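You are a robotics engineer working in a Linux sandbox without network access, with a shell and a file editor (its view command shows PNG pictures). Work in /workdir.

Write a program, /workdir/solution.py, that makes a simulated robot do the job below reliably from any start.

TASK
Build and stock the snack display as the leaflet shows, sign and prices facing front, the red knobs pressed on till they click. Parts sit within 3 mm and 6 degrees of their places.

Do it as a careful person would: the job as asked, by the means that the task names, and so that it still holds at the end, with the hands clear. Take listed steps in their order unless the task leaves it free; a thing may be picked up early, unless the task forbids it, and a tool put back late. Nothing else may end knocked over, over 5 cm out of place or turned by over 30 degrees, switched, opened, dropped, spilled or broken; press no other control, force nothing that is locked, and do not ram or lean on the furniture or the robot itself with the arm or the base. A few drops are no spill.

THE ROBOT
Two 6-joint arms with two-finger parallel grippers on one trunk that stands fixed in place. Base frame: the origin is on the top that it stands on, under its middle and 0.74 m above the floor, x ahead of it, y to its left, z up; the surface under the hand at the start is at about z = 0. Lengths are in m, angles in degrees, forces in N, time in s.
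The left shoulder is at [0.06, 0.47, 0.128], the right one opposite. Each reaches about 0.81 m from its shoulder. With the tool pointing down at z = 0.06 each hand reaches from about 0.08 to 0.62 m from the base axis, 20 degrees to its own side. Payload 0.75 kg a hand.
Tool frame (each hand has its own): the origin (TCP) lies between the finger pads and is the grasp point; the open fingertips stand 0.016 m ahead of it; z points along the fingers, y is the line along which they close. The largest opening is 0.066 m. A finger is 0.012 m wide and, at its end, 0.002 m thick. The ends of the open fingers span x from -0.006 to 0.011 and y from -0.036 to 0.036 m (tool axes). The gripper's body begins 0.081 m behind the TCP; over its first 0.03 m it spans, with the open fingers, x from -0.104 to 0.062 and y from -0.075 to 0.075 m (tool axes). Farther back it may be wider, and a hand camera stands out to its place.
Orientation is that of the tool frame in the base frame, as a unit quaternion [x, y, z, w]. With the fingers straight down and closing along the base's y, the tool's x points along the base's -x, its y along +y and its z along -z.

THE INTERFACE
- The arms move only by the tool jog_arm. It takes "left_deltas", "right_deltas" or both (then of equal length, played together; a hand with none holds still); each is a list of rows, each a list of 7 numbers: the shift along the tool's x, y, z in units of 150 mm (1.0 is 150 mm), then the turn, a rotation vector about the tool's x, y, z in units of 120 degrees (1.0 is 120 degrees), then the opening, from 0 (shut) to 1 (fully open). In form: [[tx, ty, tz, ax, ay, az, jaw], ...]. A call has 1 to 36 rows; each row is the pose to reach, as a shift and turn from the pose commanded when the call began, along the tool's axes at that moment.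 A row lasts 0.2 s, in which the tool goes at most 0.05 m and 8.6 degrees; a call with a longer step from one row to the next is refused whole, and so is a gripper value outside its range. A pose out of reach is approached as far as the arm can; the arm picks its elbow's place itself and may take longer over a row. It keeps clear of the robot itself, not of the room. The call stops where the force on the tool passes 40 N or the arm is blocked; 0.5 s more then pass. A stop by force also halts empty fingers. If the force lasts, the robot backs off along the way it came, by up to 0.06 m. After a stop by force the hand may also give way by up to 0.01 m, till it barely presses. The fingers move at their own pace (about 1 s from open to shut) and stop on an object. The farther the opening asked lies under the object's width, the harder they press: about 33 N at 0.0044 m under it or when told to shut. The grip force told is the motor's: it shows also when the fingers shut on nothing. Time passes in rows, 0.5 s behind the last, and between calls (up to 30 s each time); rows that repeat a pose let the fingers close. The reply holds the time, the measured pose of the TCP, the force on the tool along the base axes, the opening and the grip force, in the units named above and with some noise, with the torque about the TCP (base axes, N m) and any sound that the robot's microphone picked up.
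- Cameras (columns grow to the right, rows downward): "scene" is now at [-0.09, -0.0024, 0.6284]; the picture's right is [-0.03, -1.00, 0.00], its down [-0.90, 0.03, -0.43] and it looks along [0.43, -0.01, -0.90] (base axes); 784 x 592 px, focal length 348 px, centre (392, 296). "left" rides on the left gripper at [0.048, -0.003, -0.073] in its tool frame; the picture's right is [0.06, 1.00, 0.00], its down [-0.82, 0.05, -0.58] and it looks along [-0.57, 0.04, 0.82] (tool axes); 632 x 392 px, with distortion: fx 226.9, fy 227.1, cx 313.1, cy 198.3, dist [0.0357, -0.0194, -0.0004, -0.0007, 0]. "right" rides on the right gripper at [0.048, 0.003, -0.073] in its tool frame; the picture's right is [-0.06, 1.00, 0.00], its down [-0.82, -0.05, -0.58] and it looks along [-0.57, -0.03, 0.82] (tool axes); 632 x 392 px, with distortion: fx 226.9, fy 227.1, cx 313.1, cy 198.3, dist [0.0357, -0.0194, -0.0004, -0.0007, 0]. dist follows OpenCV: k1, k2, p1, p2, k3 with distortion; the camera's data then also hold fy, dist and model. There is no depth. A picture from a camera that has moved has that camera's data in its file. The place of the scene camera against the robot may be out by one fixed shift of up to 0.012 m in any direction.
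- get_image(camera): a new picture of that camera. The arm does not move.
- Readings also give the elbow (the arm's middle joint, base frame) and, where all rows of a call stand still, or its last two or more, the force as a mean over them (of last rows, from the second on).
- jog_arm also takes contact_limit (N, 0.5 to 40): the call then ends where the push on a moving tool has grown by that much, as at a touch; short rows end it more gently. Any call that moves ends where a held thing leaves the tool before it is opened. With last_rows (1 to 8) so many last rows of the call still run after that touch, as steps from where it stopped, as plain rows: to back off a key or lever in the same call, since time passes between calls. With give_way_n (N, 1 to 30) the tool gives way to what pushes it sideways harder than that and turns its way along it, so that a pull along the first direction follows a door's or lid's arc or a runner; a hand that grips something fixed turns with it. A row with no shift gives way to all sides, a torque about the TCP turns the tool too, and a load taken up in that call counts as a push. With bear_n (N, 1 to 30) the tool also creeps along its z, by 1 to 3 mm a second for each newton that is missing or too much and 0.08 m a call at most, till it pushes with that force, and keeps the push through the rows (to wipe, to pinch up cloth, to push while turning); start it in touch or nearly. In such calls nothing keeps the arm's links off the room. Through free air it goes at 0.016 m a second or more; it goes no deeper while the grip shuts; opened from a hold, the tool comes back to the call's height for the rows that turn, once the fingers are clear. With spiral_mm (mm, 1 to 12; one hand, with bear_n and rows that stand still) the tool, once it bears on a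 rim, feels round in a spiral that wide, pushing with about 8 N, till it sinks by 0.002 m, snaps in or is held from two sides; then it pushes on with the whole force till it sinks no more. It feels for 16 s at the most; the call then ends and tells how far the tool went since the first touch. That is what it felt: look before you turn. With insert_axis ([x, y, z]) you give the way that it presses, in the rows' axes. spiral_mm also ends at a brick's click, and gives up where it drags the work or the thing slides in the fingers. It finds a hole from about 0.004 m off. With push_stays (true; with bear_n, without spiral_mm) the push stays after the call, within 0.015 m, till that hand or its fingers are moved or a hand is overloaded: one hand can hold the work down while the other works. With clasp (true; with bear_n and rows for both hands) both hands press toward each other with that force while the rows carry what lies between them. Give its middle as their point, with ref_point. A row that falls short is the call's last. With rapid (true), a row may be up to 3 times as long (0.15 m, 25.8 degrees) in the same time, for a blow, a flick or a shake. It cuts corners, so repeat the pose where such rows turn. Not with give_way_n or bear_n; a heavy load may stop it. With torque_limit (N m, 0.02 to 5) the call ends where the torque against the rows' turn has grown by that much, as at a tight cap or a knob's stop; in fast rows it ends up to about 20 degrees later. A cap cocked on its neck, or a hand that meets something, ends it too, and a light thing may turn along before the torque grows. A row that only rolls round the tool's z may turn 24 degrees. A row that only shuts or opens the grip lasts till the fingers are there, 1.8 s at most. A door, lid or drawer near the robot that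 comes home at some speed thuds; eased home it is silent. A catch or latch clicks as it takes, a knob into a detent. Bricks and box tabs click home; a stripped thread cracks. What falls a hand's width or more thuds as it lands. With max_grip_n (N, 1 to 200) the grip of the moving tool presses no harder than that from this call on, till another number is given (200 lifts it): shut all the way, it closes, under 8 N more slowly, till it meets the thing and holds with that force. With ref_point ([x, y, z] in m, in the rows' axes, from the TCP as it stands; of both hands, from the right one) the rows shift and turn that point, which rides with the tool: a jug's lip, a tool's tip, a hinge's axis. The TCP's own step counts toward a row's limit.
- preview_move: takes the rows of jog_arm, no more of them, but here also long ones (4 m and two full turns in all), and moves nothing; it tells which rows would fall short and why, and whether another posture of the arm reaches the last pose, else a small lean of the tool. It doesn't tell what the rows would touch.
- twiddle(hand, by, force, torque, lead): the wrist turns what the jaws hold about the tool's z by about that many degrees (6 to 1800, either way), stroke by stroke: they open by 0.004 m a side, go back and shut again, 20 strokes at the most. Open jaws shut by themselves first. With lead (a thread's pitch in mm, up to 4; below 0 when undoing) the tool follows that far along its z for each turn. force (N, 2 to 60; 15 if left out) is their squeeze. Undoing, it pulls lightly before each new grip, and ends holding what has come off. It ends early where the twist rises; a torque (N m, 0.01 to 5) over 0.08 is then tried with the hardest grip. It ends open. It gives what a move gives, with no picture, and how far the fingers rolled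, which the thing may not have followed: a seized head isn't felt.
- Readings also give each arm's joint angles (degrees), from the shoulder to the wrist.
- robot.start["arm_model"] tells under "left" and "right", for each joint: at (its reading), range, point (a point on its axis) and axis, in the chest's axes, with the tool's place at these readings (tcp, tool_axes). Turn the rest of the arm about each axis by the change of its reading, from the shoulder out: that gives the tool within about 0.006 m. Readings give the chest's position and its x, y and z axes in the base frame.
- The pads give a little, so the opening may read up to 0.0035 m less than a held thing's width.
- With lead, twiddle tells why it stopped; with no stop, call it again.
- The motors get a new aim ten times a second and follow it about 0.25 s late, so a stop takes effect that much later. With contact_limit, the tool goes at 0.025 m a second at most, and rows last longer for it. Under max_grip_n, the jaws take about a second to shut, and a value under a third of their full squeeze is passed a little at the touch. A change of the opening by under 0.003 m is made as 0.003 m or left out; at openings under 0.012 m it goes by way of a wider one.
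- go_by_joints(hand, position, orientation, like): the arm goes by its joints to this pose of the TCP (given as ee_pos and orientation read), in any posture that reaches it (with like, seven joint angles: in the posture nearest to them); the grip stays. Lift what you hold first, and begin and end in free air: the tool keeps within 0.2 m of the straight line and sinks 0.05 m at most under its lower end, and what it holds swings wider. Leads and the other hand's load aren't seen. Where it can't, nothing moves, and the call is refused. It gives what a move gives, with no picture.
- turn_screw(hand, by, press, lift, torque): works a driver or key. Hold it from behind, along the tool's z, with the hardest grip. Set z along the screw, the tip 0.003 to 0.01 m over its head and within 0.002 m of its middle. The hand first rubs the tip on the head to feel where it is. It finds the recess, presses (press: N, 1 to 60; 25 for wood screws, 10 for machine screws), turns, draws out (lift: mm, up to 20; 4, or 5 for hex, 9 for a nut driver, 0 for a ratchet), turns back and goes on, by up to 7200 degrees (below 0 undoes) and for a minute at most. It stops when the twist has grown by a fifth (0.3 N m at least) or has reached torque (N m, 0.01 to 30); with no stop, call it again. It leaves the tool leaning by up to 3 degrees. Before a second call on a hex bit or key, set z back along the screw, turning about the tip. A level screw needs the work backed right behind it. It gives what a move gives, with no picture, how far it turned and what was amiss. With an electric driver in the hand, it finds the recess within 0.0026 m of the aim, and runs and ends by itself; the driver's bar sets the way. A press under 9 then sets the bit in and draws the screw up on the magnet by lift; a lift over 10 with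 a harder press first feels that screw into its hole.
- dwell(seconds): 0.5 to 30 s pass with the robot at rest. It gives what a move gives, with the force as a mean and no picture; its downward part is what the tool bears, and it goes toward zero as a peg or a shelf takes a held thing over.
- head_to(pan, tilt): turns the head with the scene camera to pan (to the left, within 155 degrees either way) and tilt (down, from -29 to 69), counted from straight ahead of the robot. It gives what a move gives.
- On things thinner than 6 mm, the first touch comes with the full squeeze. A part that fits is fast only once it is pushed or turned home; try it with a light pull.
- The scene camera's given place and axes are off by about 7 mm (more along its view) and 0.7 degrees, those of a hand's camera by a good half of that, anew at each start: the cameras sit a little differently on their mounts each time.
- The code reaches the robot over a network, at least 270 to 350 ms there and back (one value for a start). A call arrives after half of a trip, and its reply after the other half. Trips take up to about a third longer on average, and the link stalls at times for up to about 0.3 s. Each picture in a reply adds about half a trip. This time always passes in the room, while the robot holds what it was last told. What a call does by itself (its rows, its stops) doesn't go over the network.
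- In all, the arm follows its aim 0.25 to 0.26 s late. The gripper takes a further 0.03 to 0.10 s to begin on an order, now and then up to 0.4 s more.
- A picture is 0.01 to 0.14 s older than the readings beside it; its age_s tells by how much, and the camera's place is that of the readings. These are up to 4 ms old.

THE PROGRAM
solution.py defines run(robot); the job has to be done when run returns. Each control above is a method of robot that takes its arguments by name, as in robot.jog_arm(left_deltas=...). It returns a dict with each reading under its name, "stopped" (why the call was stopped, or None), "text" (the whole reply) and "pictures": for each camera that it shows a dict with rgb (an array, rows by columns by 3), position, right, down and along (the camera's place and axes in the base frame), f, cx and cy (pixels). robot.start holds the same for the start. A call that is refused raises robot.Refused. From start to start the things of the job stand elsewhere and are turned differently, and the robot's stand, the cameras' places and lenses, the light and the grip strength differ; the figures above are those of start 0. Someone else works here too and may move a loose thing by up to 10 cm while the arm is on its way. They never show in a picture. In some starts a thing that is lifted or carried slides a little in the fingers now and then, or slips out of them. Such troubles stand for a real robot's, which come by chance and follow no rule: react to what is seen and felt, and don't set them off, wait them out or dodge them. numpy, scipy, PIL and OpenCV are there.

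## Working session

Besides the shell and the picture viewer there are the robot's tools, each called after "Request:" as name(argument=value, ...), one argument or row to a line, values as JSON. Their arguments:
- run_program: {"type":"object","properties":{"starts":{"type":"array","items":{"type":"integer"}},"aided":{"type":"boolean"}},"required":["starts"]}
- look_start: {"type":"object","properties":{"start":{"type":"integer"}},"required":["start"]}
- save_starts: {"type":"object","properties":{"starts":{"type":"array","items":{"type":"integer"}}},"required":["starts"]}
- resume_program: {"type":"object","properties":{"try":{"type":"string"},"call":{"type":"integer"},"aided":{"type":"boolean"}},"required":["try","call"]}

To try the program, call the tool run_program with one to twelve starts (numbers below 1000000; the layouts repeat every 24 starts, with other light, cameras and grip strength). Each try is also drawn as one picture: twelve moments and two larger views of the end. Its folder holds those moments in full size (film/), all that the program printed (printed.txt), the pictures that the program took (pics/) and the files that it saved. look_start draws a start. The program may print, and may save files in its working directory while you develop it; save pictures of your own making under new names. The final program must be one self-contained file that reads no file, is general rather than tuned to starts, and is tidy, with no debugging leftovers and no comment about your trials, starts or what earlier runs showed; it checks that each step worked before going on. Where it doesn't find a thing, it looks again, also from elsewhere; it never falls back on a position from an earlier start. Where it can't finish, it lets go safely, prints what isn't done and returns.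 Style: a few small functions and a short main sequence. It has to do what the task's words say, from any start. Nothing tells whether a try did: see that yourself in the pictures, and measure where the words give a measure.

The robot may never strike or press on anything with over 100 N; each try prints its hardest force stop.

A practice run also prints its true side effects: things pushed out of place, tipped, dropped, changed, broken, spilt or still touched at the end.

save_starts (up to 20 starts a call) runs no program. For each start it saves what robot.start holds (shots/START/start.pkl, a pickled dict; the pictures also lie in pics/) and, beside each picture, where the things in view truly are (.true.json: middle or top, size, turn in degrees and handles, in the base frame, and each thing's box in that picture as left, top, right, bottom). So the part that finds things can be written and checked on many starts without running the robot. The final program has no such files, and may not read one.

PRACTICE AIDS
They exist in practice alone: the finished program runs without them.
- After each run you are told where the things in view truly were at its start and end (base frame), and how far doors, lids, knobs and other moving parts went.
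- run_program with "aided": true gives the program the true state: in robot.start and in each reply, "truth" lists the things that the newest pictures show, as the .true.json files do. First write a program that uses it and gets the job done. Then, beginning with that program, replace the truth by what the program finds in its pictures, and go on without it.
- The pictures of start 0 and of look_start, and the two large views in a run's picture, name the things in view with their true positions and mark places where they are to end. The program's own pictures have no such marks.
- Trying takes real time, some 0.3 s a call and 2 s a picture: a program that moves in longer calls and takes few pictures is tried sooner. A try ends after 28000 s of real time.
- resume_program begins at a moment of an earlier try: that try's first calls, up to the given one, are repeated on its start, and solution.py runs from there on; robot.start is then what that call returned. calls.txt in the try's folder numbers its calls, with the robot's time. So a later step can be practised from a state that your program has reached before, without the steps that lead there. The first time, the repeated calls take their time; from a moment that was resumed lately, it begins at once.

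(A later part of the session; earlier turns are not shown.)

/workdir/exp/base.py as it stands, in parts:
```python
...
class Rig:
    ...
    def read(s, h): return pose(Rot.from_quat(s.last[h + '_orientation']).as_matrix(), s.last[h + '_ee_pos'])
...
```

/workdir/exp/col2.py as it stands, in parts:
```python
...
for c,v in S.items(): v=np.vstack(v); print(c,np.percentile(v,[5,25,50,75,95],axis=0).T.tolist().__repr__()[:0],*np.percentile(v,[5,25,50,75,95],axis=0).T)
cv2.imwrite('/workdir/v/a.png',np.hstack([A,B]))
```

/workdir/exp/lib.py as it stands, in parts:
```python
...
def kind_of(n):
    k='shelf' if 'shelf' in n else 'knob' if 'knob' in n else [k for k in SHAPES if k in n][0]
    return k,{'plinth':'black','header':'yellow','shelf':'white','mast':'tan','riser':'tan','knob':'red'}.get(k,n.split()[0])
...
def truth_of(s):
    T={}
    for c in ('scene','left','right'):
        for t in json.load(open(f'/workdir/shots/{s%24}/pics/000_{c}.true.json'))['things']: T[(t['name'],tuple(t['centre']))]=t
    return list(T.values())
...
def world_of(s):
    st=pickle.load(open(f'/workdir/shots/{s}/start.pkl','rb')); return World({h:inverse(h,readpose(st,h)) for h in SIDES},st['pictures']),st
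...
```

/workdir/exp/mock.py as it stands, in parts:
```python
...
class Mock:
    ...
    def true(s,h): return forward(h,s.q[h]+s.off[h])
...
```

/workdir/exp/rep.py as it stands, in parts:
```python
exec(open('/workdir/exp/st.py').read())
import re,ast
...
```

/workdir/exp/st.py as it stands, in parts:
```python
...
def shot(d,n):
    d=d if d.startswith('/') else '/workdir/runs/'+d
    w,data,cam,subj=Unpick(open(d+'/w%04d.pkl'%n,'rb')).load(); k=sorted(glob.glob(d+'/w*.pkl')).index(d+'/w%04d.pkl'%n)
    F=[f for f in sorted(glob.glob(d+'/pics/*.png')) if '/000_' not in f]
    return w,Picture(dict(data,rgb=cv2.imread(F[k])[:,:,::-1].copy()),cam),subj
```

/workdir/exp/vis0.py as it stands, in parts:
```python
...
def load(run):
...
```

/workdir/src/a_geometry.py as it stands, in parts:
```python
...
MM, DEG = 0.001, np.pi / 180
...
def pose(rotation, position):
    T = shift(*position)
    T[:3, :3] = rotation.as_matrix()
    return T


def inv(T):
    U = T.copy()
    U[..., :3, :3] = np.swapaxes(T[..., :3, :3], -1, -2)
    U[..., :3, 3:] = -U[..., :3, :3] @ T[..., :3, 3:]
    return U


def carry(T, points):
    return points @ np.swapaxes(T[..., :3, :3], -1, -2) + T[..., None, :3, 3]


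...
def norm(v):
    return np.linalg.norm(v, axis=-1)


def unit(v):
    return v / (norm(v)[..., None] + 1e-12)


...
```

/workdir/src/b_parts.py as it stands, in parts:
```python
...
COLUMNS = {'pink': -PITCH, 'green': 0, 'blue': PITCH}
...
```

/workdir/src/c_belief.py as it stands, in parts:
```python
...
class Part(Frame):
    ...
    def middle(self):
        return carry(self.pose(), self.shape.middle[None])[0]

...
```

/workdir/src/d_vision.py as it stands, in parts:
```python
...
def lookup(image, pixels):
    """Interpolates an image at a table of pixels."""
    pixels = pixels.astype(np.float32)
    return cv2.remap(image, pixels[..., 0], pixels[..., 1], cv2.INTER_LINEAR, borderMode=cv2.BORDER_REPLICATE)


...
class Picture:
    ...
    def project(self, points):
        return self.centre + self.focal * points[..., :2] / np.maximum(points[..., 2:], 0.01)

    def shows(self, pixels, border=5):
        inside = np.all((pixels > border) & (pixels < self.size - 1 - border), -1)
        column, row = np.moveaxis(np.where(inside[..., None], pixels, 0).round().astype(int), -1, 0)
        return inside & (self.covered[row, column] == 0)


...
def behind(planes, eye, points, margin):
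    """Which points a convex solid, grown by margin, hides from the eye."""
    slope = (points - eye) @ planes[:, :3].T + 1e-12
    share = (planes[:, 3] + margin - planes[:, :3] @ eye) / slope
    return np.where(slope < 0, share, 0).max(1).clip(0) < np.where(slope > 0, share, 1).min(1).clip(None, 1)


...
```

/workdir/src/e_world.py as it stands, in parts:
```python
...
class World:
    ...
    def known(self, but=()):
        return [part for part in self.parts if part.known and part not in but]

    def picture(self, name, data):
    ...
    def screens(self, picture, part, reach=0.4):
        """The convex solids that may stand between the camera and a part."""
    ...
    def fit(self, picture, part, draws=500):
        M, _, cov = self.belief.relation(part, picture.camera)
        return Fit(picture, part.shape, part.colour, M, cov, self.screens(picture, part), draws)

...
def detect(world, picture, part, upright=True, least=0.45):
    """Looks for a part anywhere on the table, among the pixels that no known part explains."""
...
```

```bash
cd /workdir; cat dev/log.py dev/lenient.py build.sh exp/lg.sh exp/lib.py exp/sheet.py exp/mock.py
```

```text
# ---- development only
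import os, pickle, sys, time, traceback, functools
np.set_printoptions(suppress=True, linewidth=200, precision=2)
DEV = dict(calls=0, t=0.0, shots=0, job=None)


class Pick(pickle.Pickler):
    def persistent_id(self, o):
        if isinstance(o, type) and globals().get(o.__name__) is o and o.__module__ == Job.__module__: return ('cls', o.__name__)
        if o is DEV.get('robot'): return ('robot', 0)
        if isinstance(o, Shape): return next(('shape', k) for k, s in SHAPES.items() if s is o)
        if isinstance(o, Fit): return ('none', 0)


class Unpick(pickle.Unpickler):
    def persistent_load(self, p):
        return {'cls': lambda: globals()[p[1]], 'robot': lambda: DEV.get('robot'), 'shape': lambda: SHAPES[p[1]], 'none': lambda: None}[p[0]]()


class Counted:
    def __init__(self, robot): self.__dict__.update(robot=robot, start=robot.start, Refused=robot.Refused)

    def __getattr__(self, name):
        def call(**k):
            r = getattr(self.robot, name)(**k); DEV['calls'] += 1; DEV['t'] = r.get('time', DEV['t'])
            if name == 'get_image': DEV['raw'] = r['pictures'][k['camera']]
            if name not in ('get_image', 'preview_move'):
                with open('replies.txt', 'a') as f: f.write('#%d %s %s %s\n' % (DEV['calls'], name, {a: (len(b) if 'deltas' in a else b) for a, b in k.items()}, {a: b for a, b in r.items() if a not in ('text', 'pictures', 'truth')}))
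                extra = {a: b for a, b in r.items() if b and a not in ('text', 'pictures', 'truth', 'time') and not a.startswith(('left_', 'right_', 'chest', 'head', 'left joints', 'right joints'))}
                if extra: say('   reply', str(extra)[:150])
            return r
        return call


def say(*a):
    with open('log.txt', 'a') as f: print('%4d %6.1f' % (DEV['calls'], DEV['t']), *a, file=f)


def six(T): x = step_of(T); return np.r_[x[:3] / MM, x[3:] / DEG].round(1)


def gripname(m):
    G = m.grip.pose; p = (G @ shift(x=2 * MM))[:3, 3] / MM
    return '%s w%d@%d,%d lean%d cost%.1f%s' % (m.side, m.grip.width / MM + .5, round(p[0]), round(p[2]), round(np.arctan2(G[2, 0], -G[2, 2]) / DEG), m.cost, '' if m.spot is None else ' to %s' % m.spot[:2, 3])


def wrap(cls, name, before=None, after=None):
    if not hasattr(cls, name): return
    f = getattr(cls, name)

    @functools.wraps(f)
    def g(*a, **k):
        if before: before(*a, **k)
        try: r = f(*a, **k)
        except Trouble as t:
            if not getattr(t, 'said', 0): t.said = 1; say('TROUBLE in', name, ':', t)
            raise
        if after: after(r, *a, **k)
        return r
    setattr(cls, name, g)


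def tracked(verdicts, w, p, subjects=()):
    DEV['shots'] += 1; k = 2 if p.camera.parent else 1
    im = cv2.resize(np.clip(p.rgb[:, :, ::-1], 0, 255).astype('u1'), None, fx=k, fy=k, interpolation=cv2.INTER_CUBIC)
    for a in w.known():
        for u in Outline(p, a.shape, inv(p.camera.pose()) @ a.pose(), w.screens(p, a)).pixels:
            cv2.circle(im, tuple(np.round((u + .5) * k - .5).astype(int)), 0, {True: (255, 255, 0) if a.colour != 'white' else (255, 0, 0), False: (0, 0, 255), None: (255, 0, 255)}[verdicts.get(a)], -1)
    cv2.imwrite('o%04d.jpg' % DEV['calls'], im)
    fits = DEV.pop('fits', {})
    say('   look', *['%s:%s' % (str(a).replace(' ', '_'), 'unseen' if a not in verdicts else '%s(e%.2f p%.2f s%.0f n%d d%.1f/%.1f)' % ('ok' if verdicts[a] else 'NO', fits[a].edges, fits[a].paint, fits[a].surprise, fits[a].count, norm(fits[a].step[:3]) / MM, norm(fits[a].step[3:]) / DEG)) for a in w.parts if (a in subjects and (p.camera.parent or not verdicts.get(a))) or verdicts.get(a) is False])


def before_track(w, p, subjects=()):
    if os.path.exists('/workdir/dev/KEEP'):
        foot, w.leaflet_foot = w.leaflet_foot, None
        Pick(open('w%04d.pkl' % DEV['calls'], 'wb')).dump((w, {k: v for k, v in DEV.get('raw', {}).items() if k != 'rgb'}, p.camera, list(subjects))); w.leaflet_foot = foot


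def keep_state(job, seat):
    say('=====', seat.name)
    Pick(open('state%04d.pkl' % DEV['calls'], 'wb')).dump(job)


wrap(World, 'track', before_track, tracked)
wrap(World, 'fit', None, lambda r, w, p, a, *_: DEV.setdefault('fits', {}).__setitem__(a, r))
wrap(World, 'print_vote', None, lambda r, w, p, a: r and say('   vote', a, round(r, 2), 'paleness %.2f' % a.paleness))
wrap(Job, 'install', keep_state)
wrap(Job, 'survey', lambda *a, **k: say('survey'), lambda r, j, *a, **k: say('   missing:', *[str(p) for p in j.world.parts if not p.known], '| loose:', *['%s%s' % (str(p).replace(' ', '_'), (p.middle() / MM).round().astype(int).tolist()) for p in j.world.known() if not p.seated]))
wrap(Job, 'study', None, lambda r, j, a, *_: say('   faults', a.side, (a.tool.offsets(a.tool.q) / DEG).round(1)))
wrap(Job, 'pick', lambda j, a, p, m: say('pick', p, (p.middle() / MM).round(), gripname(m)), lambda r, j, a, p, m: say('   in hand', six(m.grip.pose @ p.local) if p.parent is a.tool else None))
wrap(Job, 'set_down', lambda *a: say('set down'))
wrap(Job, 'insert', lambda *a: say('insert'))
wrap(Job, 'leave', lambda j, a, p, s, m: say('leave; in hand', six(m.grip.pose @ p.local)))
wrap(Job, 'probed', lambda j, a, p, s, *h: say('   probed', six(inv(s.mouth(j.world)) @ p.pose() @ inv(DEV.get('turn', np.eye(4)))).tolist(), 'F', a.reply[a.side + '_contact_force'], *[x.tolist()[:3] if isinstance(x, np.ndarray) else x for x in h]))
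wrap(Job, 'insert', lambda j, a, p, s, m: DEV.update(turn=m.put_turn))
wrap(Arm, 'grip', None, lambda r, a, w, **k: say('   grip %.1f -> %.1f' % (w / MM, r / MM), a.reply[a.side + '_finger_force'], 'tool moved', ((a.tool.pose() - DEV['T0'])[:3, 3] / MM).round(1)))
wrap(Arm, 'approach', lambda *a, **k: DEV.update(c0=DEV['calls']), lambda r, a, T, *w, **k: say('   approached', six(inv(T) @ a.tool.pose()), 'in', DEV['calls'] - DEV['c0']))
wrap(Arm, 'back_off', lambda a, d: DEV.update(goal=a.tool.pose() @ shift(z=-d)), lambda r, a, d: say('   backed off', (a.tool.pose() - DEV['goal'])[:3, 3] / MM))
wrap(Arm, 'grip', lambda a, *_, **k: DEV.update(T0=a.tool.pose()))
for n in ('travel', 'must_follow'): wrap(Arm, n)
for n in ('look', 'choose'): wrap(Job, n)
final_run = run


def run(robot):
    DEV['robot'] = robot = Counted(robot); t0 = time.process_time()
    for f in ('log.txt', 'replies.txt'): open(f, 'w')
    try:
        resume = open('/workdir/dev/RESUME').read().split() if os.path.exists('/workdir/dev/RESUME') else None
        if resume:
            DEV['calls'] = int(resume[1]); job = Unpick(open('/workdir/runs/%s/state%04d.pkl' % (resume[0], DEV['calls']), 'rb')).load()
            job.build()
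        else: final_run(robot)
    except Trouble as t: print('TROUBLE', t)
    except Exception: say(traceback.format_exc()); print(traceback.format_exc()[-300:])
    say('end; cpu %.0f' % (time.process_time() - t0))
strict_leave, strict_insert = Job.leave, Job.insert
def lenient_leave(self, arm, part, seat, move):
    try: strict_leave(self, arm, part, seat, move)
    except Trouble: part.seated, seat.part = True, part
    say('   sits', six(inv(seat.mouth(self.world)) @ part.pose()))
Job.leave = lenient_leave
wrap(Part, 'pin', lambda p, v, T, c: isinstance(v, Part) and say('   before pin', six(inv(v.pose() @ T) @ p.pose())))
#!/bin/bash
# usage: build.sh [extra dev files...]  -> solution.py
cd /workdir; python - "$@" <<'P'
import sys,glob
parts=[open(f).read().strip('\n') for f in sorted(glob.glob('src/*.py'))+sys.argv[1:]]
open('solution.py','w').write('\n\n\n'.join(parts)+'\n'); compile(open('solution.py').read(),'solution.py','exec')
P
wc -l solution.py
#!/bin/bash
# lg.sh RUN from-pattern [lines]
sed -n "/===== $2/,\$p" /workdir/runs/$1/log.txt | grep -v "vote\|File\|\^\^\|r = f\|approached\|backed" | sed 's/probed //; s/, / /g; s/   */ /g' | cut -c1-${4:-170} | head -${3:-60}
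import json,glob,pickle,time,sys
for f in sorted(glob.glob('/workdir/src/[a-y]_*.py')): exec(compile(open(f).read(),f,'exec'))
np.set_printoptions(suppress=True,linewidth=200,precision=2)
def kind_of(n):
    k='shelf' if 'shelf' in n else 'knob' if 'knob' in n else [k for k in SHAPES if k in n][0]
    return k,{'plinth':'black','header':'yellow','shelf':'white','mast':'tan','riser':'tan','knob':'red'}.get(k,n.split()[0])
def readpose(r,h): return pose(Rotation.from_quat(r[h+'_orientation']),r[h+'_ee_pos'])
def loadpic(f): return dict(json.load(open(f[:-4]+'.json')),rgb=cv2.imread(f)[:,:,::-1].copy())
def truth_of(s):
    T={}
    for c in ('scene','left','right'):
        for t in json.load(open(f'/workdir/shots/{s%24}/pics/000_{c}.true.json'))['things']: T[(t['name'],tuple(t['centre']))]=t
    return list(T.values())
def overlay(w,p,parts=None,k=1):
    im=cv2.resize(np.clip(p.rgb[:,:,::-1],0,255).astype('u1'),None,fx=k,fy=k,interpolation=cv2.INTER_CUBIC)
    for a in parts or w.known():
        for u in Outline(p,a.shape,inv(p.camera.pose())@a.pose(),w.screens(p,a)).pixels: cv2.circle(im,tuple(np.round((u+.5)*k-.5).astype(int)),0 if k<3 else 1,(255,255,0) if a.colour!='white' else (255,0,0),-1)
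    return im
def looks(run):
    L=json.load(open(f'/workdir/runs/{run}/log.json')); F=[f for f in sorted(glob.glob(f'/workdir/runs/{run}/pics/*.png')) if '/000_' not in f]
    return list(zip([e for e in L if e['kind']=='look'],F))
def world_of(s):
    st=pickle.load(open(f'/workdir/shots/{s}/start.pkl','rb')); return World({h:inverse(h,readpose(st,h)) for h in SIDES},st['pictures']),st
def mount(c): x=step_of(inv(c.nominal)@c.local); return np.r_[x[:3]/MM,x[3:]/DEG].round(1)
"""python exp/sheet.py DIR n1 n2 ... -> v/a.jpg (overlays side by side)"""
import sys,cv2,numpy as np,glob
d=sys.argv[1]; d=d if d.startswith('/') else '/workdir/runs/'+d
ims=[]
for n in sys.argv[2:]:
    im=cv2.imread(f'{d}/o{int(n):04d}.jpg'); k=len(sys.argv)-2
    w=1264 if k==1 else 800 if k<=4 else 632
    im=cv2.resize(im,(w,int(w*392/632) if k>1 else int(w*im.shape[0]/im.shape[1])),interpolation=cv2.INTER_AREA); cv2.putText(im,n,(5,20),0,.7,(255,255,255),2); ims.append(im)
c=1 if len(ims)==1 else 2 if len(ims)<=4 else 3
while len(ims)%c: ims.append(ims[0]*0)
cv2.imwrite('/workdir/v/a.jpg',np.vstack([np.hstack(ims[i:i+c]) for i in range(0,len(ims),c)]))
"""python exp/mock.py LAYOUT [seed]: runs solution.py on a crude kinematic stand-in"""
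import sys,pickle,os,time
exec(compile(open(os.environ.get('SOL','/workdir/solution.py')).read(),'solution.py','exec'))
np.set_printoptions(suppress=True,linewidth=200,precision=2)
RGB={'black':(70,70,72),'yellow':(225,185,20),'white':(235,235,230),'pink':(215,75,120),'green':(50,150,50),'blue':(35,85,175),'red':(190,25,22),'tan':(205,170,100)}
class Mock:
    class Refused(Exception): pass
    def __init__(s,n,seed=0):
        s.rng=r=np.random.default_rng(seed+n); L=pickle.load(open('/workdir/exp/layouts.pkl','rb'))[n]; st=pickle.load(open(f'/workdir/shots/{n}/start.pkl','rb'))
        s.T=[T.copy() for T in L['poses']]; s.leaf=L['leaf']; s.data=st['pictures']; s.t=0; s.calls=s.pics=0; s.warn=set(); s.shapes=[SHAPES[k] for k,_ in KIT]
        s.q={h:joints_in(st,h) for h in SIDES}; s.cmd={h:forward(h,s.q[h]) for h in SIDES}; s.w=dict.fromkeys(SIDES,0.066); s.held=dict.fromkeys(SIDES)
        s.off={h:r.normal(0,1.1*DEG,6) for h in SIDES}; s.h=np.array([0.15,.9,0.5,0.3,0.33,0.15])*DEG*r.uniform(.85,1.15,6)
        s.nom={h:inv(s.cmd[h])@pose_of_picture(s.data[h]) for h in SIDES}; s.scene=pose_of_picture(s.data['scene'])
        s.err={c:motion(r.normal(0,[.002]*3+[.003]*3)*(2 if c=='scene' else 1)) for c in s.data}
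        s.start=dict(s.reply(),pictures={c:s.render(c) for c in s.data})
    def true(s,h): return forward(h,s.q[h]+s.off[h])
    def reply(s,stopped=None):
        r=dict(stopped=stopped,text='',time=round(s.t,1))
        for h in SIDES:
            T=forward(h,s.q[h]); r.update({h+'_ee_pos':T[:3,3].round(4).tolist(),h+'_orientation':Rotation.from_matrix(T[:3,:3]).as_quat().round(3).tolist(),h+'_width':s.w[h],h+'_contact_force':[0,0,0],h+'_finger_force':0})
        return r
    def render(s,c):
        d=dict(s.data[c]); d.pop('dist',0); C0=s.scene if c=='scene' else forward(c,s.q[c])@s.nom[c]; C=(s.scene if c=='scene' else s.true(c)@s.nom[c])@s.err[c]; M=inv(C)
        d.update(position=C0[:3,3],right=C0[:3,0],down=C0[:3,1],along=C0[:3,2]); H,W=d['rgb'].shape[:2]; im=np.zeros((2*H,2*W,3),'u1')+np.array([178,130,85],'u1')
        def poly(P,col):
            P=carry(M,P); Q=[]
            for a,b in zip(P,np.roll(P,-1,0)):
                if a[2]>.01: Q.append(a)
                if (a[2]>.01)!=(b[2]>.01): Q.append(a+(b-a)*(.01-a[2])/(b[2]-a[2]))
            if len(Q)>2: Q=np.array(Q); cv2.fillConvexPoly(im,(((d['f']*Q[:,:2]/Q[:,2:]+[d['cx'],d['cy']])*2+.5).clip(-9000,9000)*16).astype('i4'),[float(x) for x in col],8,4)
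        a,b=s.leaf; n=np.cross([0,0,1],unit(b-a))*.13+[0,0,.27]; poly(np.array([a,b,b+n,a+n]),(230,230,228))
        items=[(k,T,S,RGB[KIT[k][1]]) for k,(T,S) in enumerate(zip(s.T,s.shapes))]; faces=[]
        if c!='scene': items.append((-1,s.true(c),fingers(s.w[c]),(30,30,32)))
        for k,T,S,col in items:
            eye=(inv(T)@C)[:3,3]; kind=KIT[k][0] if k>=0 else ''
            for j,(P,V) in enumerate(zip(S.planes,S.hulls)):
                dist=9 if kind=='plinth' and j==0 else 1+norm(carry(T,V.mean(0)[None])[0]-C[:3,3])-.3*T[2,3]+.1*(kind=='shelf')-(k<0)
                for p in P[P[:,:3]@eye>P[:,3]]:
                    v=V[abs(V@p[:3]-p[3])<3e-6]
                    if len(v)<3: continue
                    u=v-v.mean(0); v=v[np.argsort(np.arctan2(np.cross(u[0],u)@p[:3],u@u[0]))]
                    faces.append((dist,carry(T,v),np.array(RGB['tan'] if kind=='plinth' and j else col)*(.78+.22*(T[:3,:3]@p[:3])@[-.4,.3,.86])))
                if j==0:
                    rims={'plinth':[(disc(12.5,x,78),22) for x in (-98,98)]+[(rect(37,15,x,-82),22) for x in (-66,0,66)],'shelf':[(disc(4.4,x),24) for x in (-108,108)]+[(rect(53,27,x),24) for x in (-66,0,66)]}.get(kind,[])
                    faces+=[(dist-1e-6,carry(T,np.c_[r,np.full(len(r),z)]*MM),np.array(col)*.55) for r,z in rims if eye[2]>z*MM]
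                if (kind,j) in (('tag',0),('header',2)) and eye[1]<-.007:
                    x,y,z=(12,-7,(16,29)) if kind=='tag' else (60,-3,(18,38)); faces.append((dist-1e-6,carry(T,np.array([[-x,y,z[0]],[x,y,z[0]],[x,y,z[1]],[-x,y,z[1]]])*MM),(240,240,240) if kind=='tag' else (200,30,30)))
        for _,P,col in sorted(faces,key=lambda f:-f[0]): poly(P,col)
        d['rgb']=np.clip(cv2.GaussianBlur(cv2.resize(im,(W,H),interpolation=cv2.INTER_AREA),(0,0),.7)+s.rng.normal(0,2,(H,W,3)),0,255).astype('u1'); return d
    def get_image(s,camera): s.t+=.5; s.pics+=1; return dict(pictures={camera:s.render(camera)})
    def head_to(s,pan,tilt):
        s.scene=shift(-.08,0,.64)@spin(Z,pan*DEG)@pose(Rotation.from_matrix([[0,0,1],[-1,0,0],[0,-1,0]]),(0,0,0))@spin(X,-tilt*DEG); return s.reply()
    def preview_move(s,**k): return dict(text='every row is in reach',stopped=None)
    def dwell(s,seconds): return s.reply()
    def check(s,h):
        k=s.held[h] and s.held[h][0]; m,r=arm_balls(h,s.q[h]+s.off[h],s.w[h])
        for j,(T,S) in enumerate(zip(s.T,s.shapes)):
            if j!=k and norm(T[:3,3]-m[0])<.45:
                g=Room([(T,b) for b in S.blocks]).gaps(m)-r
                if g.min()<-.003 and not (KIT[j][0] in('shelf','bag') and g[PALM].min()>0 and norm((inv(T)@s.true(h))[1:2,3])<.016) and (j,k) not in s.warn: s.warn.add((j,k)); print('   MOCK: arm',h,'ball',g.argmin(),'hits',KIT[j],round(g.min()*1e3,1))
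    def jog_arm(s,left_deltas=None,right_deltas=None,**o):
        h='left' if left_deltas else 'right'; rows=np.array(left_deltas or right_deltas); s.calls+=1; s.t+=.9+.2*len(rows)
        P=s.cmd[h]@motion(rows[:,:6]*([.15]*3+[120*DEG]*3)); D=step_of(inv(np.array([s.cmd[h],*P[:-1]]))@P)
        if len(rows)>36 or norm(D[:,:3]).max()>.05 or norm(D[:,3:]).max()>8.6*DEG or not 0<=rows[:,6].min()<=rows[:,6].max()<=1: raise s.Refused('rows')
        z=None
        if s.held[h]:
            k=s.held[h][0]; kind=KIT[k][0]; U=s.T[k]; r=(inv(s.T[0])@U)[:3,3]/MM
            z=0 if abs(r[0])>130 or abs(r[1])>102 else dict(mast=10,header=152.5,knob=208,riser=22,shelf=22 if r[1]<0 else 62,bag=30 if r[1]<0 else 70,tag=10)[kind]
            if z and 'contact_limit' in o and s.rng.random()<.15: z+=14
        if 'bear_n' in o:
            s.q[h]=inverse(h,shift(z=z*MM-U[2,3])@forward(h,s.q[h])); s.cmd[h]=forward(h,s.q[h]); s.T[k]=s.true(h)@s.held[h][1]; return s.reply()
        if abs(rows[:,:6]).max()>1e-9: P=P@motion(s.rng.normal(0,[.0003]*3+[.002]*3))
        for T,row in zip(P,rows):
            a=inverse(h,T)
            if not np.isfinite(a).all() or a[0]>76.3*DEG+s.h[0]: s.cmd[h]=forward(h,s.q[h]); return dict(s.reply(),**{h+' hand out of reach':1})
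            s.cmd[h]=T; s.q[h]=np.clip(s.q[h],a-s.h,a+s.h); w=row[6]*.066; E=s.true(h)
            if s.held[h]:
                k,G,wd=s.held[h]; s.T[k]=E@G
                if w>wd: s.held[h]=None
            elif w<s.w[h]-.002:
                for k,U in enumerate(s.T):
                    if k and norm(U[:3,3]-E[:3,3])<.25:
                        for G,wd in [(g.pose,g.width) for g in GRIPS[KIT[k][0]]]:
                            d=step_of(inv(U@ALIKE[KIT[k][0]]@G)@E); ok=(norm(d[:,:3])<.006)&(norm(d[:,3:])<9*DEG)
                            if ok.any() and w<wd<s.w[h]+.001: s.held[h]=(k,inv(E)@U,wd)
            s.w[h]=s.held[h][2]-.001 if s.held[h] else w; s.check(h)
            if 'contact_limit' in o and z is not None and s.T[k][2,3]<z*MM: s.cmd[h]=forward(h,s.q[h]); return s.reply('contact')
        return s.reply()
if __name__=='__main__':
    m=Mock(int(sys.argv[1]),int(sys.argv[2]) if len(sys.argv)>2 else 0); os.makedirs('/tmp/mock',exist_ok=True); os.chdir('/tmp/mock'); t0=time.time(); run(m)
    print('MOCK sim %.0f s, %d calls, %d pictures, cpu %.0f s'%(m.t,m.calls,m.pics,time.time()-t0))
    print(*[f'{KIT[k][0]}{((inv(m.T[0])@T)[:3,3]*1000).round(1).tolist()}' for k,T in enumerate(m.T) if k and norm((inv(m.T[0])@T)[:2,3])<.14])
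```

```bash
cd /workdir; ls runs/017_start0 | grep -v "^o0\|^state" | head; ls runs/017_start0/film; grep -n "vote header" runs/017_start0/log.txt | head -20; grep -n "vote header" runs/017_start9/log.txt | head -20
```

```text
calls.txt
film
film.png
log.txt
pics
printed.txt
replies.txt
solution.py
w0006.pkl
w0008.pkl
00_0s.png
01_12s.png
02_39s.png
03_57s.png
04_86s.png
05_112s.png
06_145s.png
07_170s.png
08_217s.png
09_255s.png
10_323s.png
11_367s.png
3:   6   11.3    vote header -0.05 paleness 0.11
12:  17   51.0    vote header 0.13 paleness 0.15
3:   6   11.6    vote header -0.11 paleness 0.13
11:  16   47.0    vote header 0.25 paleness 0.15
27:  34  102.3    vote header 0.21 paleness 0.15
30:  37  107.6    vote header 0.52 paleness 0.19
37:  45  119.9    vote header 0.33 paleness 0.16
44:  53  132.2    vote header 0.28 paleness 0.15
51:  61  144.6    vote header 0.54 paleness 0.20
58:  69  157.1    vote header 0.43 paleness 0.18
65:  77  169.7    vote header 0.53 paleness 0.20
72:  83  178.1    vote header 0.42 paleness 0.16
77:  88  187.4    vote header 0.26 paleness 0.15
84:  94  195.6    vote header 0.54 paleness 0.17
91:  98  202.2    vote header 0.44 paleness 0.16
134: 143  285.9    vote header 0.15 paleness 0.14
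```

View /workdir/runs/017_start9/film.png

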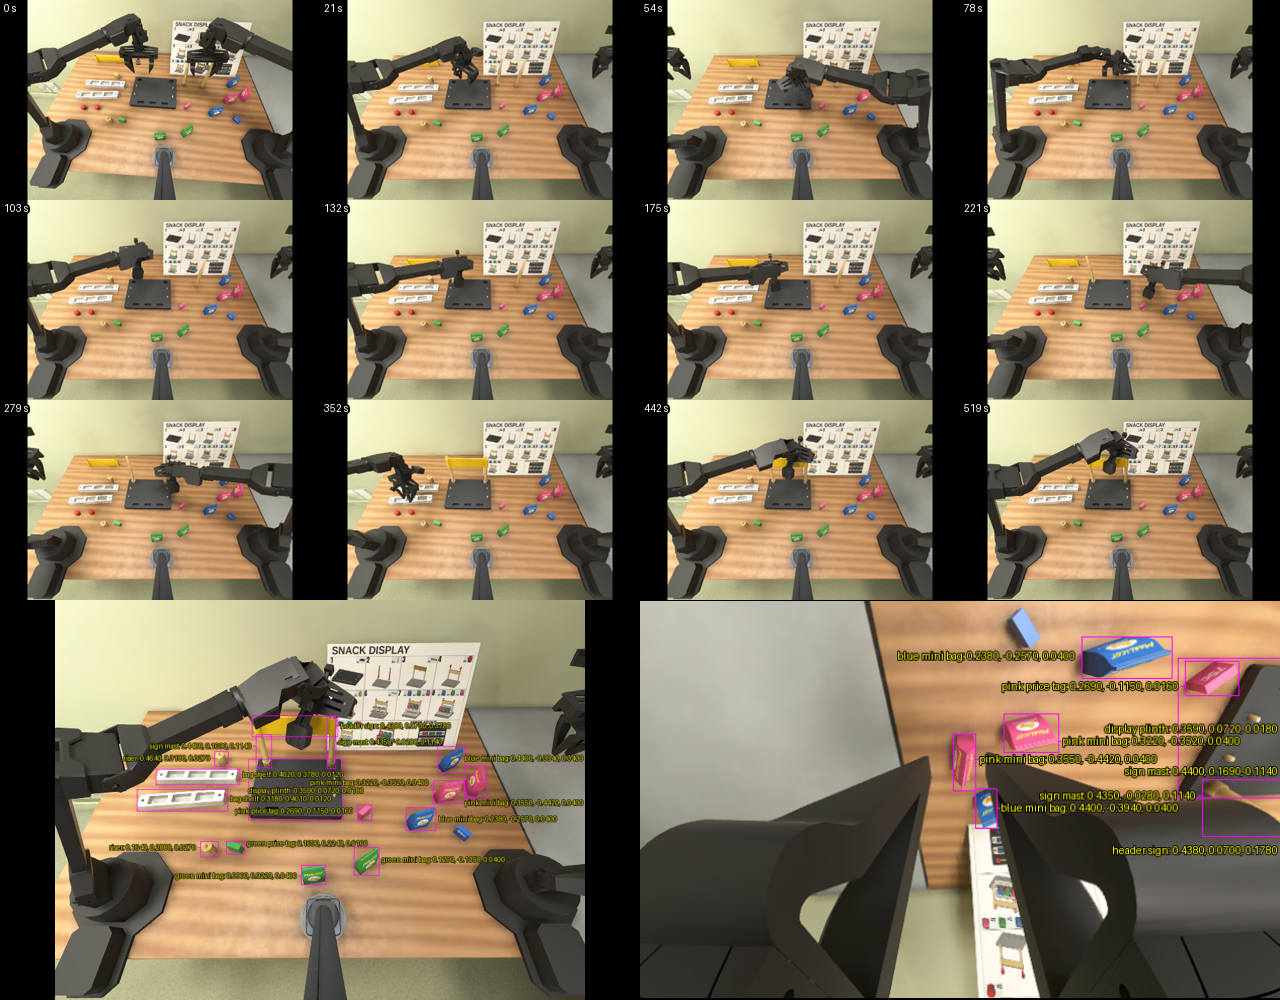

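```bash
cd /workdir; cat exp/face.py | head -40; python - <<'P'
import json,glob
for s in range(24):
    T=json.load(open(f'/workdir/shots/{s}/pics/000_scene.true.json'))['things']
    h=[t for t in T if 'header' in t['name']]; p=[t for t in T if 'plinth' in t['name']]
    print(s,[ (t['centre'],t.get('turn') or t.get('yaw') or [k for k in t]) for t in h+p])
P
```

```text
exec(open('/workdir/exp/lib.py').read())
print({(tuple(st['chest position']),tuple(np.round(st['chest axes'],3).ravel())) for st in [pickle.load(open(f'/workdir/shots/{s}/start.pkl','rb')) for s in range(24)]})
tiles={'tag':[],'header':[]}
def faces(w,p):
    for a in w.known():
        if a.kind in tiles:
            M=inv(p.camera.pose())@a.pose(); eye=inv(M)[:3,3]; s=np.sign(eye[1]); c=abs(unit(eye-a.shape.middle)[1])
            W,H,D=(18,32,7) if a.kind=='tag' else (90,55,3); k=2 if a.kind=='tag' else 1
            g=np.stack(np.meshgrid(-s*np.arange(-W,W,1/k),[s*D],np.arange(H,0,-1/k),indexing='ij'),-1)[:,0].transpose(1,0,2)*MM
            px=p.project(carry(M,g))
            if c>0.25 and p.shows(px).all() and w.fit(p,a).quality>0.45:
                t=np.clip(lookup(p.rgb,px)[:,:,::-1],0,255).astype('u1'); t=cv2.copyMakeBorder(t,12,0,0,2,0); cv2.putText(t,'%s%.1f %.2f'%('s' if not p.camera.parent else 'h',c,norm(eye)),(0,10),0,0.35,(255,255,255)); tiles[a.kind].append(t)
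for run in ('007_start9','006_start5','007_start10'):
    s=int(run.split('start')[1]); st=dict(pickle.load(open(f'/workdir/shots/{s}/start.pkl','rb')))
    st['pictures']={c:loadpic(f'/workdir/runs/{run}/pics/000_{c}.png') for c in ('scene','left','right')}
    w=World({h:inverse(h,readpose(st,h)) for h in SIDES},st['pictures']); p=w.picture('scene',st['pictures']['scene'])
    for a in w.parts: a.known=detect(w,p,a) and a.mark>.5
    faces(w,p)
    for e,f in looks(run):
        if e['tag']=='finger' or e['cam']=='scene': continue
        p=w.picture(e['cam'],loadpic(f))
        for a in w.known():
            ft=w.fit(p,a)
            if ft.count>30 and ft.edges>.5 and ft.surprise<25: w.accept(p,a,ft)
        faces(w,p)
for s in (1,3,4,6,8,12,14):
    w,st=world_of(s); p=w.picture('scene',st['pictures']['scene'])
    for a in w.parts: a.known=detect(w,p,a) and a.mark>.5
    faces(w,p)
rows=[]
for k,n in (('tag',17),('header',7)):
    T=tiles[k][-n*4:]; T+=[T[0]*0]*(-len(T)%n); R=np.vstack([np.hstack(T[i:i+n]) for i in range(0,len(T),n)]); rows.append(cv2.copyMakeBorder(R,0,0,0,1280-R.shape[1],0))
cv2.imwrite('/workdir/v/a.jpg',np.vstack(rows),[1,92])
0 [([0.5, 0.264, 0.028], 81.0), ([0.348, -0.066, 0.018], -87.0)]
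1 [([0.467, 0.365, 0.028], 103.0), ([0.39, 0.008, 0.018], -89.0)]
2 [([0.526, 0.34, 0.028], 48.0), ([0.269, -0.06, 0.018], -4.0)]
3 [([0.588, 0.368, 0.028], -45.0), ([0.387, 0.062, 0.018], -100.0)]
4 [([0.546, 0.22, 0.028], 97.0), ([0.321, 0.014, 0.018], 91.0)]
5 [([0.477, 0.261, 0.028], -113.0), ([0.277, 0.057, 0.018], -80.0)]
6 [([0.524, 0.257, 0.028], 34.0), ([0.335, 0.017, 0.018], -88.0)]
7 [([0.543, 0.357, 0.028], 90.0), ([0.415, 0.09, 0.018], -178.0)]
8 [([0.48, 0.387, 0.028], -20.0), ([0.292, 0.036, 0.018], 13.0)]
9 [([0.612, 0.399, 0.028], 91.0), ([0.359, 0.072, 0.018], -91.0)]
10 [([0.555, 0.352, 0.028], 148.0), ([0.362, -0.012, 0.018], -93.0)]
11 [([0.607, 0.327, 0.028], -93.0), ([0.426, 0.1, 0.018], -179.0)]
12 [([0.594, 0.314, 0.028], -56.0), ([0.282, -0.047, 0.018], -19.0)]
13 [([0.509, 0.362, 0.028], 44.0), ([0.347, 0.038, 0.018], 171.0)]
14 [([0.526, 0.277, 0.028], -130.0), ([0.383, -0.002, 0.018], -96.0)]
15 [([0.573, 0.255, 0.028], 37.0), ([0.436, -0.007, 0.018], ['name', 'centre', 'size', 'yaw', 'tilt', 'foot_top_z', 'box'])]
16 [([0.45, 0.236, 0.028], 96.0), ([0.4, -0.055, 0.018], -89.0)]
17 [([0.583, 0.413, 0.028], 128.0), ([0.396, 0.077, 0.018], -85.0)]
18 [([0.417, 0.344, 0.028], -153.0), ([0.38, 0.043, 0.018], -90.0)]
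19 [([0.465, 0.367, 0.028], -91.0), ([0.398, 0.062, 0.018], -90.0)]
20 [([0.567, 0.277, 0.028], -19.0), ([0.321, 0.063, 0.018], 86.0)]
21 [([0.548, 0.384, 0.028], 4.0), ([0.391, 0.082, 0.018], -92.0)]
22 [([0.556, 0.258, 0.028], 100.0), ([0.377, 0.014, 0.018], 179.0)]
23 [([0.515, 0.33, 0.028], -107.0), ([0.382, 0.058, 0.018], -90.0)]
```

```bash
cd /workdir; export OMP_NUM_THREADS=1; cat exp/st.py; ls runs/017_start0/pics | head -8; ls runs/; cat > exp/face2.py <<'P'
exec(open('/workdir/exp/lib.py').read())
tiles={'tag':[],'header':[]}
def faces(w,p,tag):
    for a in w.known():
        if a.kind in tiles:
            M=inv(p.camera.pose())@a.pose(); eye=inv(M)[:3,3]; s=np.sign(eye[1]); c=abs(unit(eye-a.shape.middle)[1])
            W,H,D=(18,32,7) if a.kind=='tag' else (90,55,3); k=2 if a.kind=='tag' else 1
            g=np.stack(np.meshgrid(-s*np.arange(-W,W,1/k),[s*D],np.arange(H,0,-1/k),indexing='ij'),-1)[:,0].transpose(1,0,2)*MM
            px=p.project(carry(M,g))
            if c>0.2 and p.shows(px).mean()>.8 and w.fit(p,a).quality>0.4:
                t=np.clip(lookup(p.rgb,px)[:,:,::-1],0,255).astype('u1'); t=cv2.copyMakeBorder(t,12,0,0,2,0); cv2.putText(t,'%s %.1f %.2f'%(tag,c,norm(eye)),(0,10),0,0.35,(255,255,255)); tiles[a.kind].append(t)
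for s in range(24):
    w,st=world_of(s); p=w.picture('scene',st['pictures']['scene'])
    for a in w.parts:
        if a.kind=='header': a.known=detect(w,p,a) and a.mark>.5
    faces(w,p,str(s))
T=tiles['header']; n=7; T+=[T[0]*0]*(-len(T)%n); cv2.imwrite('/workdir/v/a.png',np.vstack([np.hstack(T[i:i+n]) for i in range(0,len(T),n)]))
P
python exp/face2.py
```

```text
exec(open('/workdir/exp/lib.py').read())
exec(open('/workdir/dev/log.py').read().split('class Counted')[0])
def state(d,n): return Unpick(open((d if d.startswith('/') else '/workdir/runs/'+d)+'/state%04d.pkl'%n,'rb')).load()
def six(T): x = step_of(T); return np.r_[x[:3] / MM, x[3:] / DEG].round(1)
def why(w,part,place,rise=LIFT,play=PICK_PLAY,n=6):
    room=Room.of(w,[part]); out=[]
    for side in SIDES:
        for g in GRIPS[part.kind]:
            T=place@ALIKE[part.kind]@g.pose
            S=np.stack([T,T@shift(z=-g.back),shift(z=rise)@T],1); q=readings(w,side,S)
            over=np.nan_to_num(np.maximum(JOINT_LOW-q,q-JOINT_HIGH),nan=9).max(1)/DEG
            for k in range(len(T)):
                if over[k].max()<25:
                    a,b=arm_gaps(room,side,inverse(side,S[k]),opening_for(g.width,play)); G=g.pose
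                    out.append((max(over[k].max(),3-a.min()/MM,-b.min()/MM*2),side,round(g.width/MM),(G[[0,2],3]/MM).round(),round(np.arctan2(G[2,0],-G[2,2])/DEG),'over',over[k].round(),'palm',(a/MM).round(),'tips',(b/MM).round(1)))
    for o in sorted(out,key=lambda o:o[0])[:n]: print(*o[1:])
def shot(d,n):
    d=d if d.startswith('/') else '/workdir/runs/'+d
    w,data,cam,subj=Unpick(open(d+'/w%04d.pkl'%n,'rb')).load(); k=sorted(glob.glob(d+'/w*.pkl')).index(d+'/w%04d.pkl'%n)
    F=[f for f in sorted(glob.glob(d+'/pics/*.png')) if '/000_' not in f]
    return w,Picture(dict(data,rgb=cv2.imread(F[k])[:,:,::-1].copy()),cam),subj
000_left.json
000_left.png
000_right.json
000_right.png
000_scene.json
000_scene.png
008_scene.json
008_scene.png
002_start1
004_start9
005_start9
006_start2
006_start5
007_start10
007_start8
007_start9
008_start12
008_start9
009_start12
009_start9
010_start0
010_start1
010_start10
010_start11
010_start2
010_start3
010_start4
010_start5
010_start6
010_start7
010_start8
010_start9
011_start0
011_start9
012_start9
013_start9
014_start0
014_start9
015_start0
015_start9
016_start3
016_start7
017_start0
017_start9
```

View /workdir/v/a.png

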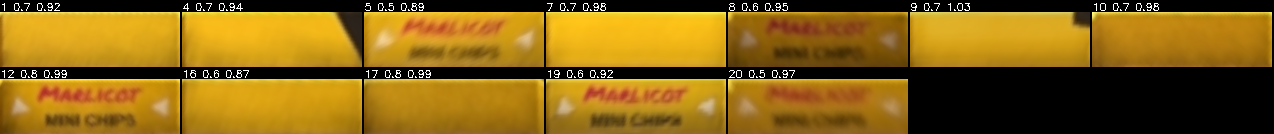

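```bash
cd /workdir; export OMP_NUM_THREADS=1; cat > exp/face3.py <<'P'
exec(open('/workdir/exp/st.py').read())
tiles={'tag':[],'header':[]}
def faces(w,p,tag):
    for a in w.known():
        if a.kind in tiles:
            M=inv(p.camera.pose())@a.pose(); eye=inv(M)[:3,3]; s=np.sign(eye[1]); c=abs(unit(eye-a.shape.middle)[1])
            W,H,D=(18,32,7) if a.kind=='tag' else (90,55,3); k=2 if a.kind=='tag' else 1
            if c<0.2: continue
            f=w.fit(p,a)
            if not f.count or f.quality<.4: continue
            M=f.pose
            g=np.stack(np.meshgrid(-s*np.arange(-W,W,1/k),[s*D],np.arange(H,0,-1/k),indexing='ij'),-1)[:,0].transpose(1,0,2)*MM
            px=p.project(carry(M,g))
            if p.shows(px).mean()>.8:
                t=np.clip(lookup(p.rgb,px)[:,:,::-1],0,255).astype('u1'); t=cv2.copyMakeBorder(t,12,0,0,2,0); cv2.putText(t,'%s%.1f %.2f'%('h' if p.camera.parent else 's',c,norm(eye)),(0,10),0,0.35,(255,255,255)); tiles[a.kind].append(t)
for run in ('017_start0','017_start9'):
    for f in sorted(glob.glob(f'/workdir/runs/{run}/w*.pkl'))[:40]:
        w,p,_=shot(run,int(f[-8:-4])); faces(w,p,'')
for s in range(24):
    w,st=world_of(s); p=w.picture('scene',st['pictures']['scene'])
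    for a in w.parts:
        if a.kind=='tag': a.known=detect(w,p,a) and a.mark>.5
    faces(w,p,str(s))
T=tiles['tag']; print(len(T)); T=T[::1+len(T)//102]; n=17; T+=[T[0]*0]*(-len(T)%n); cv2.imwrite('/workdir/v/a.png',np.vstack([np.hstack(T[i:i+n]) for i in range(0,len(T),n)]))
P
python exp/face3.py
```

```text
90
```

View /workdir/v/a.png

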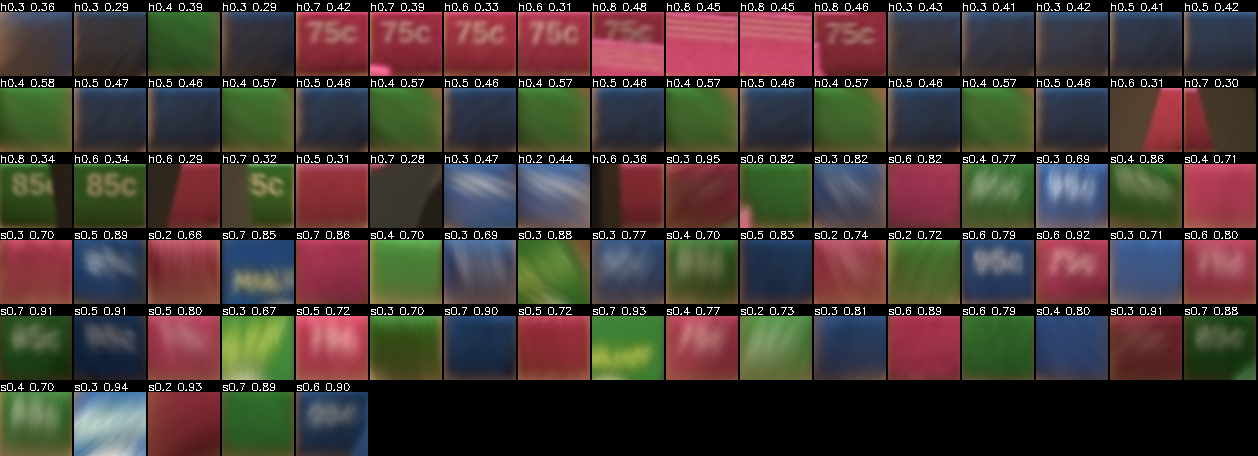

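```bash
cd /workdir; export OMP_NUM_THREADS=1; cat > exp/face4.py <<'P'
exec(open('/workdir/exp/st.py').read())
out={'tag':[],'header':[]}
PR = {'tag': (7, (np.linspace(-11, 11, 12), (18, 20, 22, 24)), (np.linspace(-11, 11, 12), (7, 9, 11))),
          'header': (3, (np.linspace(-45, 45, 24), (37, 40, 43, 46)), (np.r_[-80:-61:3, 62:81:3], (41, 44, 47)))}
def faces(w,p,tag,truth):
    for a in w.known():
        if a.kind in out and not a.parent:
            M=inv(p.camera.pose())@a.pose(); eye=inv(M)[:3,3]; s=np.sign(eye[1]); c=abs(unit(eye-a.shape.middle)[1])
            if c<0.25: continue
            f=w.fit(p,a)
            if not f.count or f.quality<.4: continue
            M=f.pose; cols=[]
            for xs,zs in PR[a.kind][1:]:
                seen=carry(M,np.stack(np.meshgrid(xs,s*PR[a.kind][0],zs),-1).reshape(-1,3)*MM); shown=p.shows(p.project(seen))
                for planes, N, margin in w.screens(p, a): shown &= ~behind(planes, N[:3, 3], carry(N, seen), margin + 2 * MM)
                if shown.mean()<.6: break
                cols.append(np.log(lookup(p.rgb,p.project(seen[shown])[None])[0].mean(0)+8))
            else:
                t=[t for t in truth if kind_of(t['name'])==(a.kind,a.colour) and norm(np.array(t['centre'])-a.middle())<.03]
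                if not t: continue
                front=np.array([np.sin(t[0]['yaw']*DEG),-np.cos(t[0]['yaw']*DEG),0])@(p.camera.pose()[:3,3]-a.middle())>0
                d=cols[0]-cols[1]
                out[a.kind].append((front,a.colour,round(c,1),round(norm(eye),2),round(d[0]-d[1],2),round(1-np.ptp(cols[0])/np.ptp(cols[1]),2),round(d[cols[1].argmin()]-d[cols[1].argmax()],2)))
for run in ('017_start0','017_start9'):
    for f in sorted(glob.glob(f'/workdir/runs/{run}/w*.pkl'))[:40]:
        w,p,_=shot(run,int(f[-8:-4])); faces(w,p,'',truth_of(int(run[-1])))
for s in range(24):
    w,st=world_of(s); p=w.picture('scene',st['pictures']['scene'])
    for a in w.parts:
        a.known=detect(w,p,a) and a.mark>.5
    faces(w,p,str(s),truth_of(s))
for fr in (0,1):
    print('header',fr,sorted(float(o[4]) for o in out['header'] if o[0]==fr))
    for col in COLUMNS:
        print('tag',col,fr,'pale',*sorted('%.2f'%o[5] for o in out['tag'] if o[0]==fr and o[1]==col)); print('    diff',*sorted('%.2f'%o[6] for o in out['tag'] if o[0]==fr and o[1]==col))
P
python exp/face4.py
```

```text
header 0 [-0.009999999776482582, -0.009999999776482582, -0.009999999776482582, -0.009999999776482582, -0.009999999776482582, 0.0, -0.0, -0.0, -0.0, -0.0, -0.0, 0.0, 0.0, 0.0, 0.0, -0.0, 0.009999999776482582, 0.009999999776482582, 0.009999999776482582]
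tag pink 0 pale -0.00 -0.02 -0.03 -0.04 -0.09 -0.11 -0.19
    diff -0.00 -0.02 -0.03 -0.04 -0.08 -0.10 0.00
tag green 0 pale -0.00 -0.00 -0.02 -0.02 -0.02 -0.03 -0.03 -0.03 -0.04 -0.04 -0.05 -0.05 -0.08 -0.21
    diff -0.00 -0.00 -0.01 -0.01 -0.01 -0.02 -0.02 -0.03 -0.03 -0.03 -0.04 -0.04 -0.06 -0.17
tag blue 0 pale
    diff
header 1 [0.23000000417232513, 0.25, 0.28999999165534973, 0.28999999165534973]
tag pink 1 pale 0.16 0.19 0.26 0.34 0.36 0.36 0.41 0.43 0.43 0.44 0.44 0.45 0.49
    diff 0.13 0.16 0.22 0.29 0.32 0.32 0.41 0.44 0.44 0.46 0.46 0.46 0.54
tag green 1 pale 0.22 0.32 0.38 0.43 0.44 0.44 0.55 0.58
    diff 0.22 0.23 0.28 0.31 0.34 0.36 0.48 0.51
tag blue 1 pale
    diff
```

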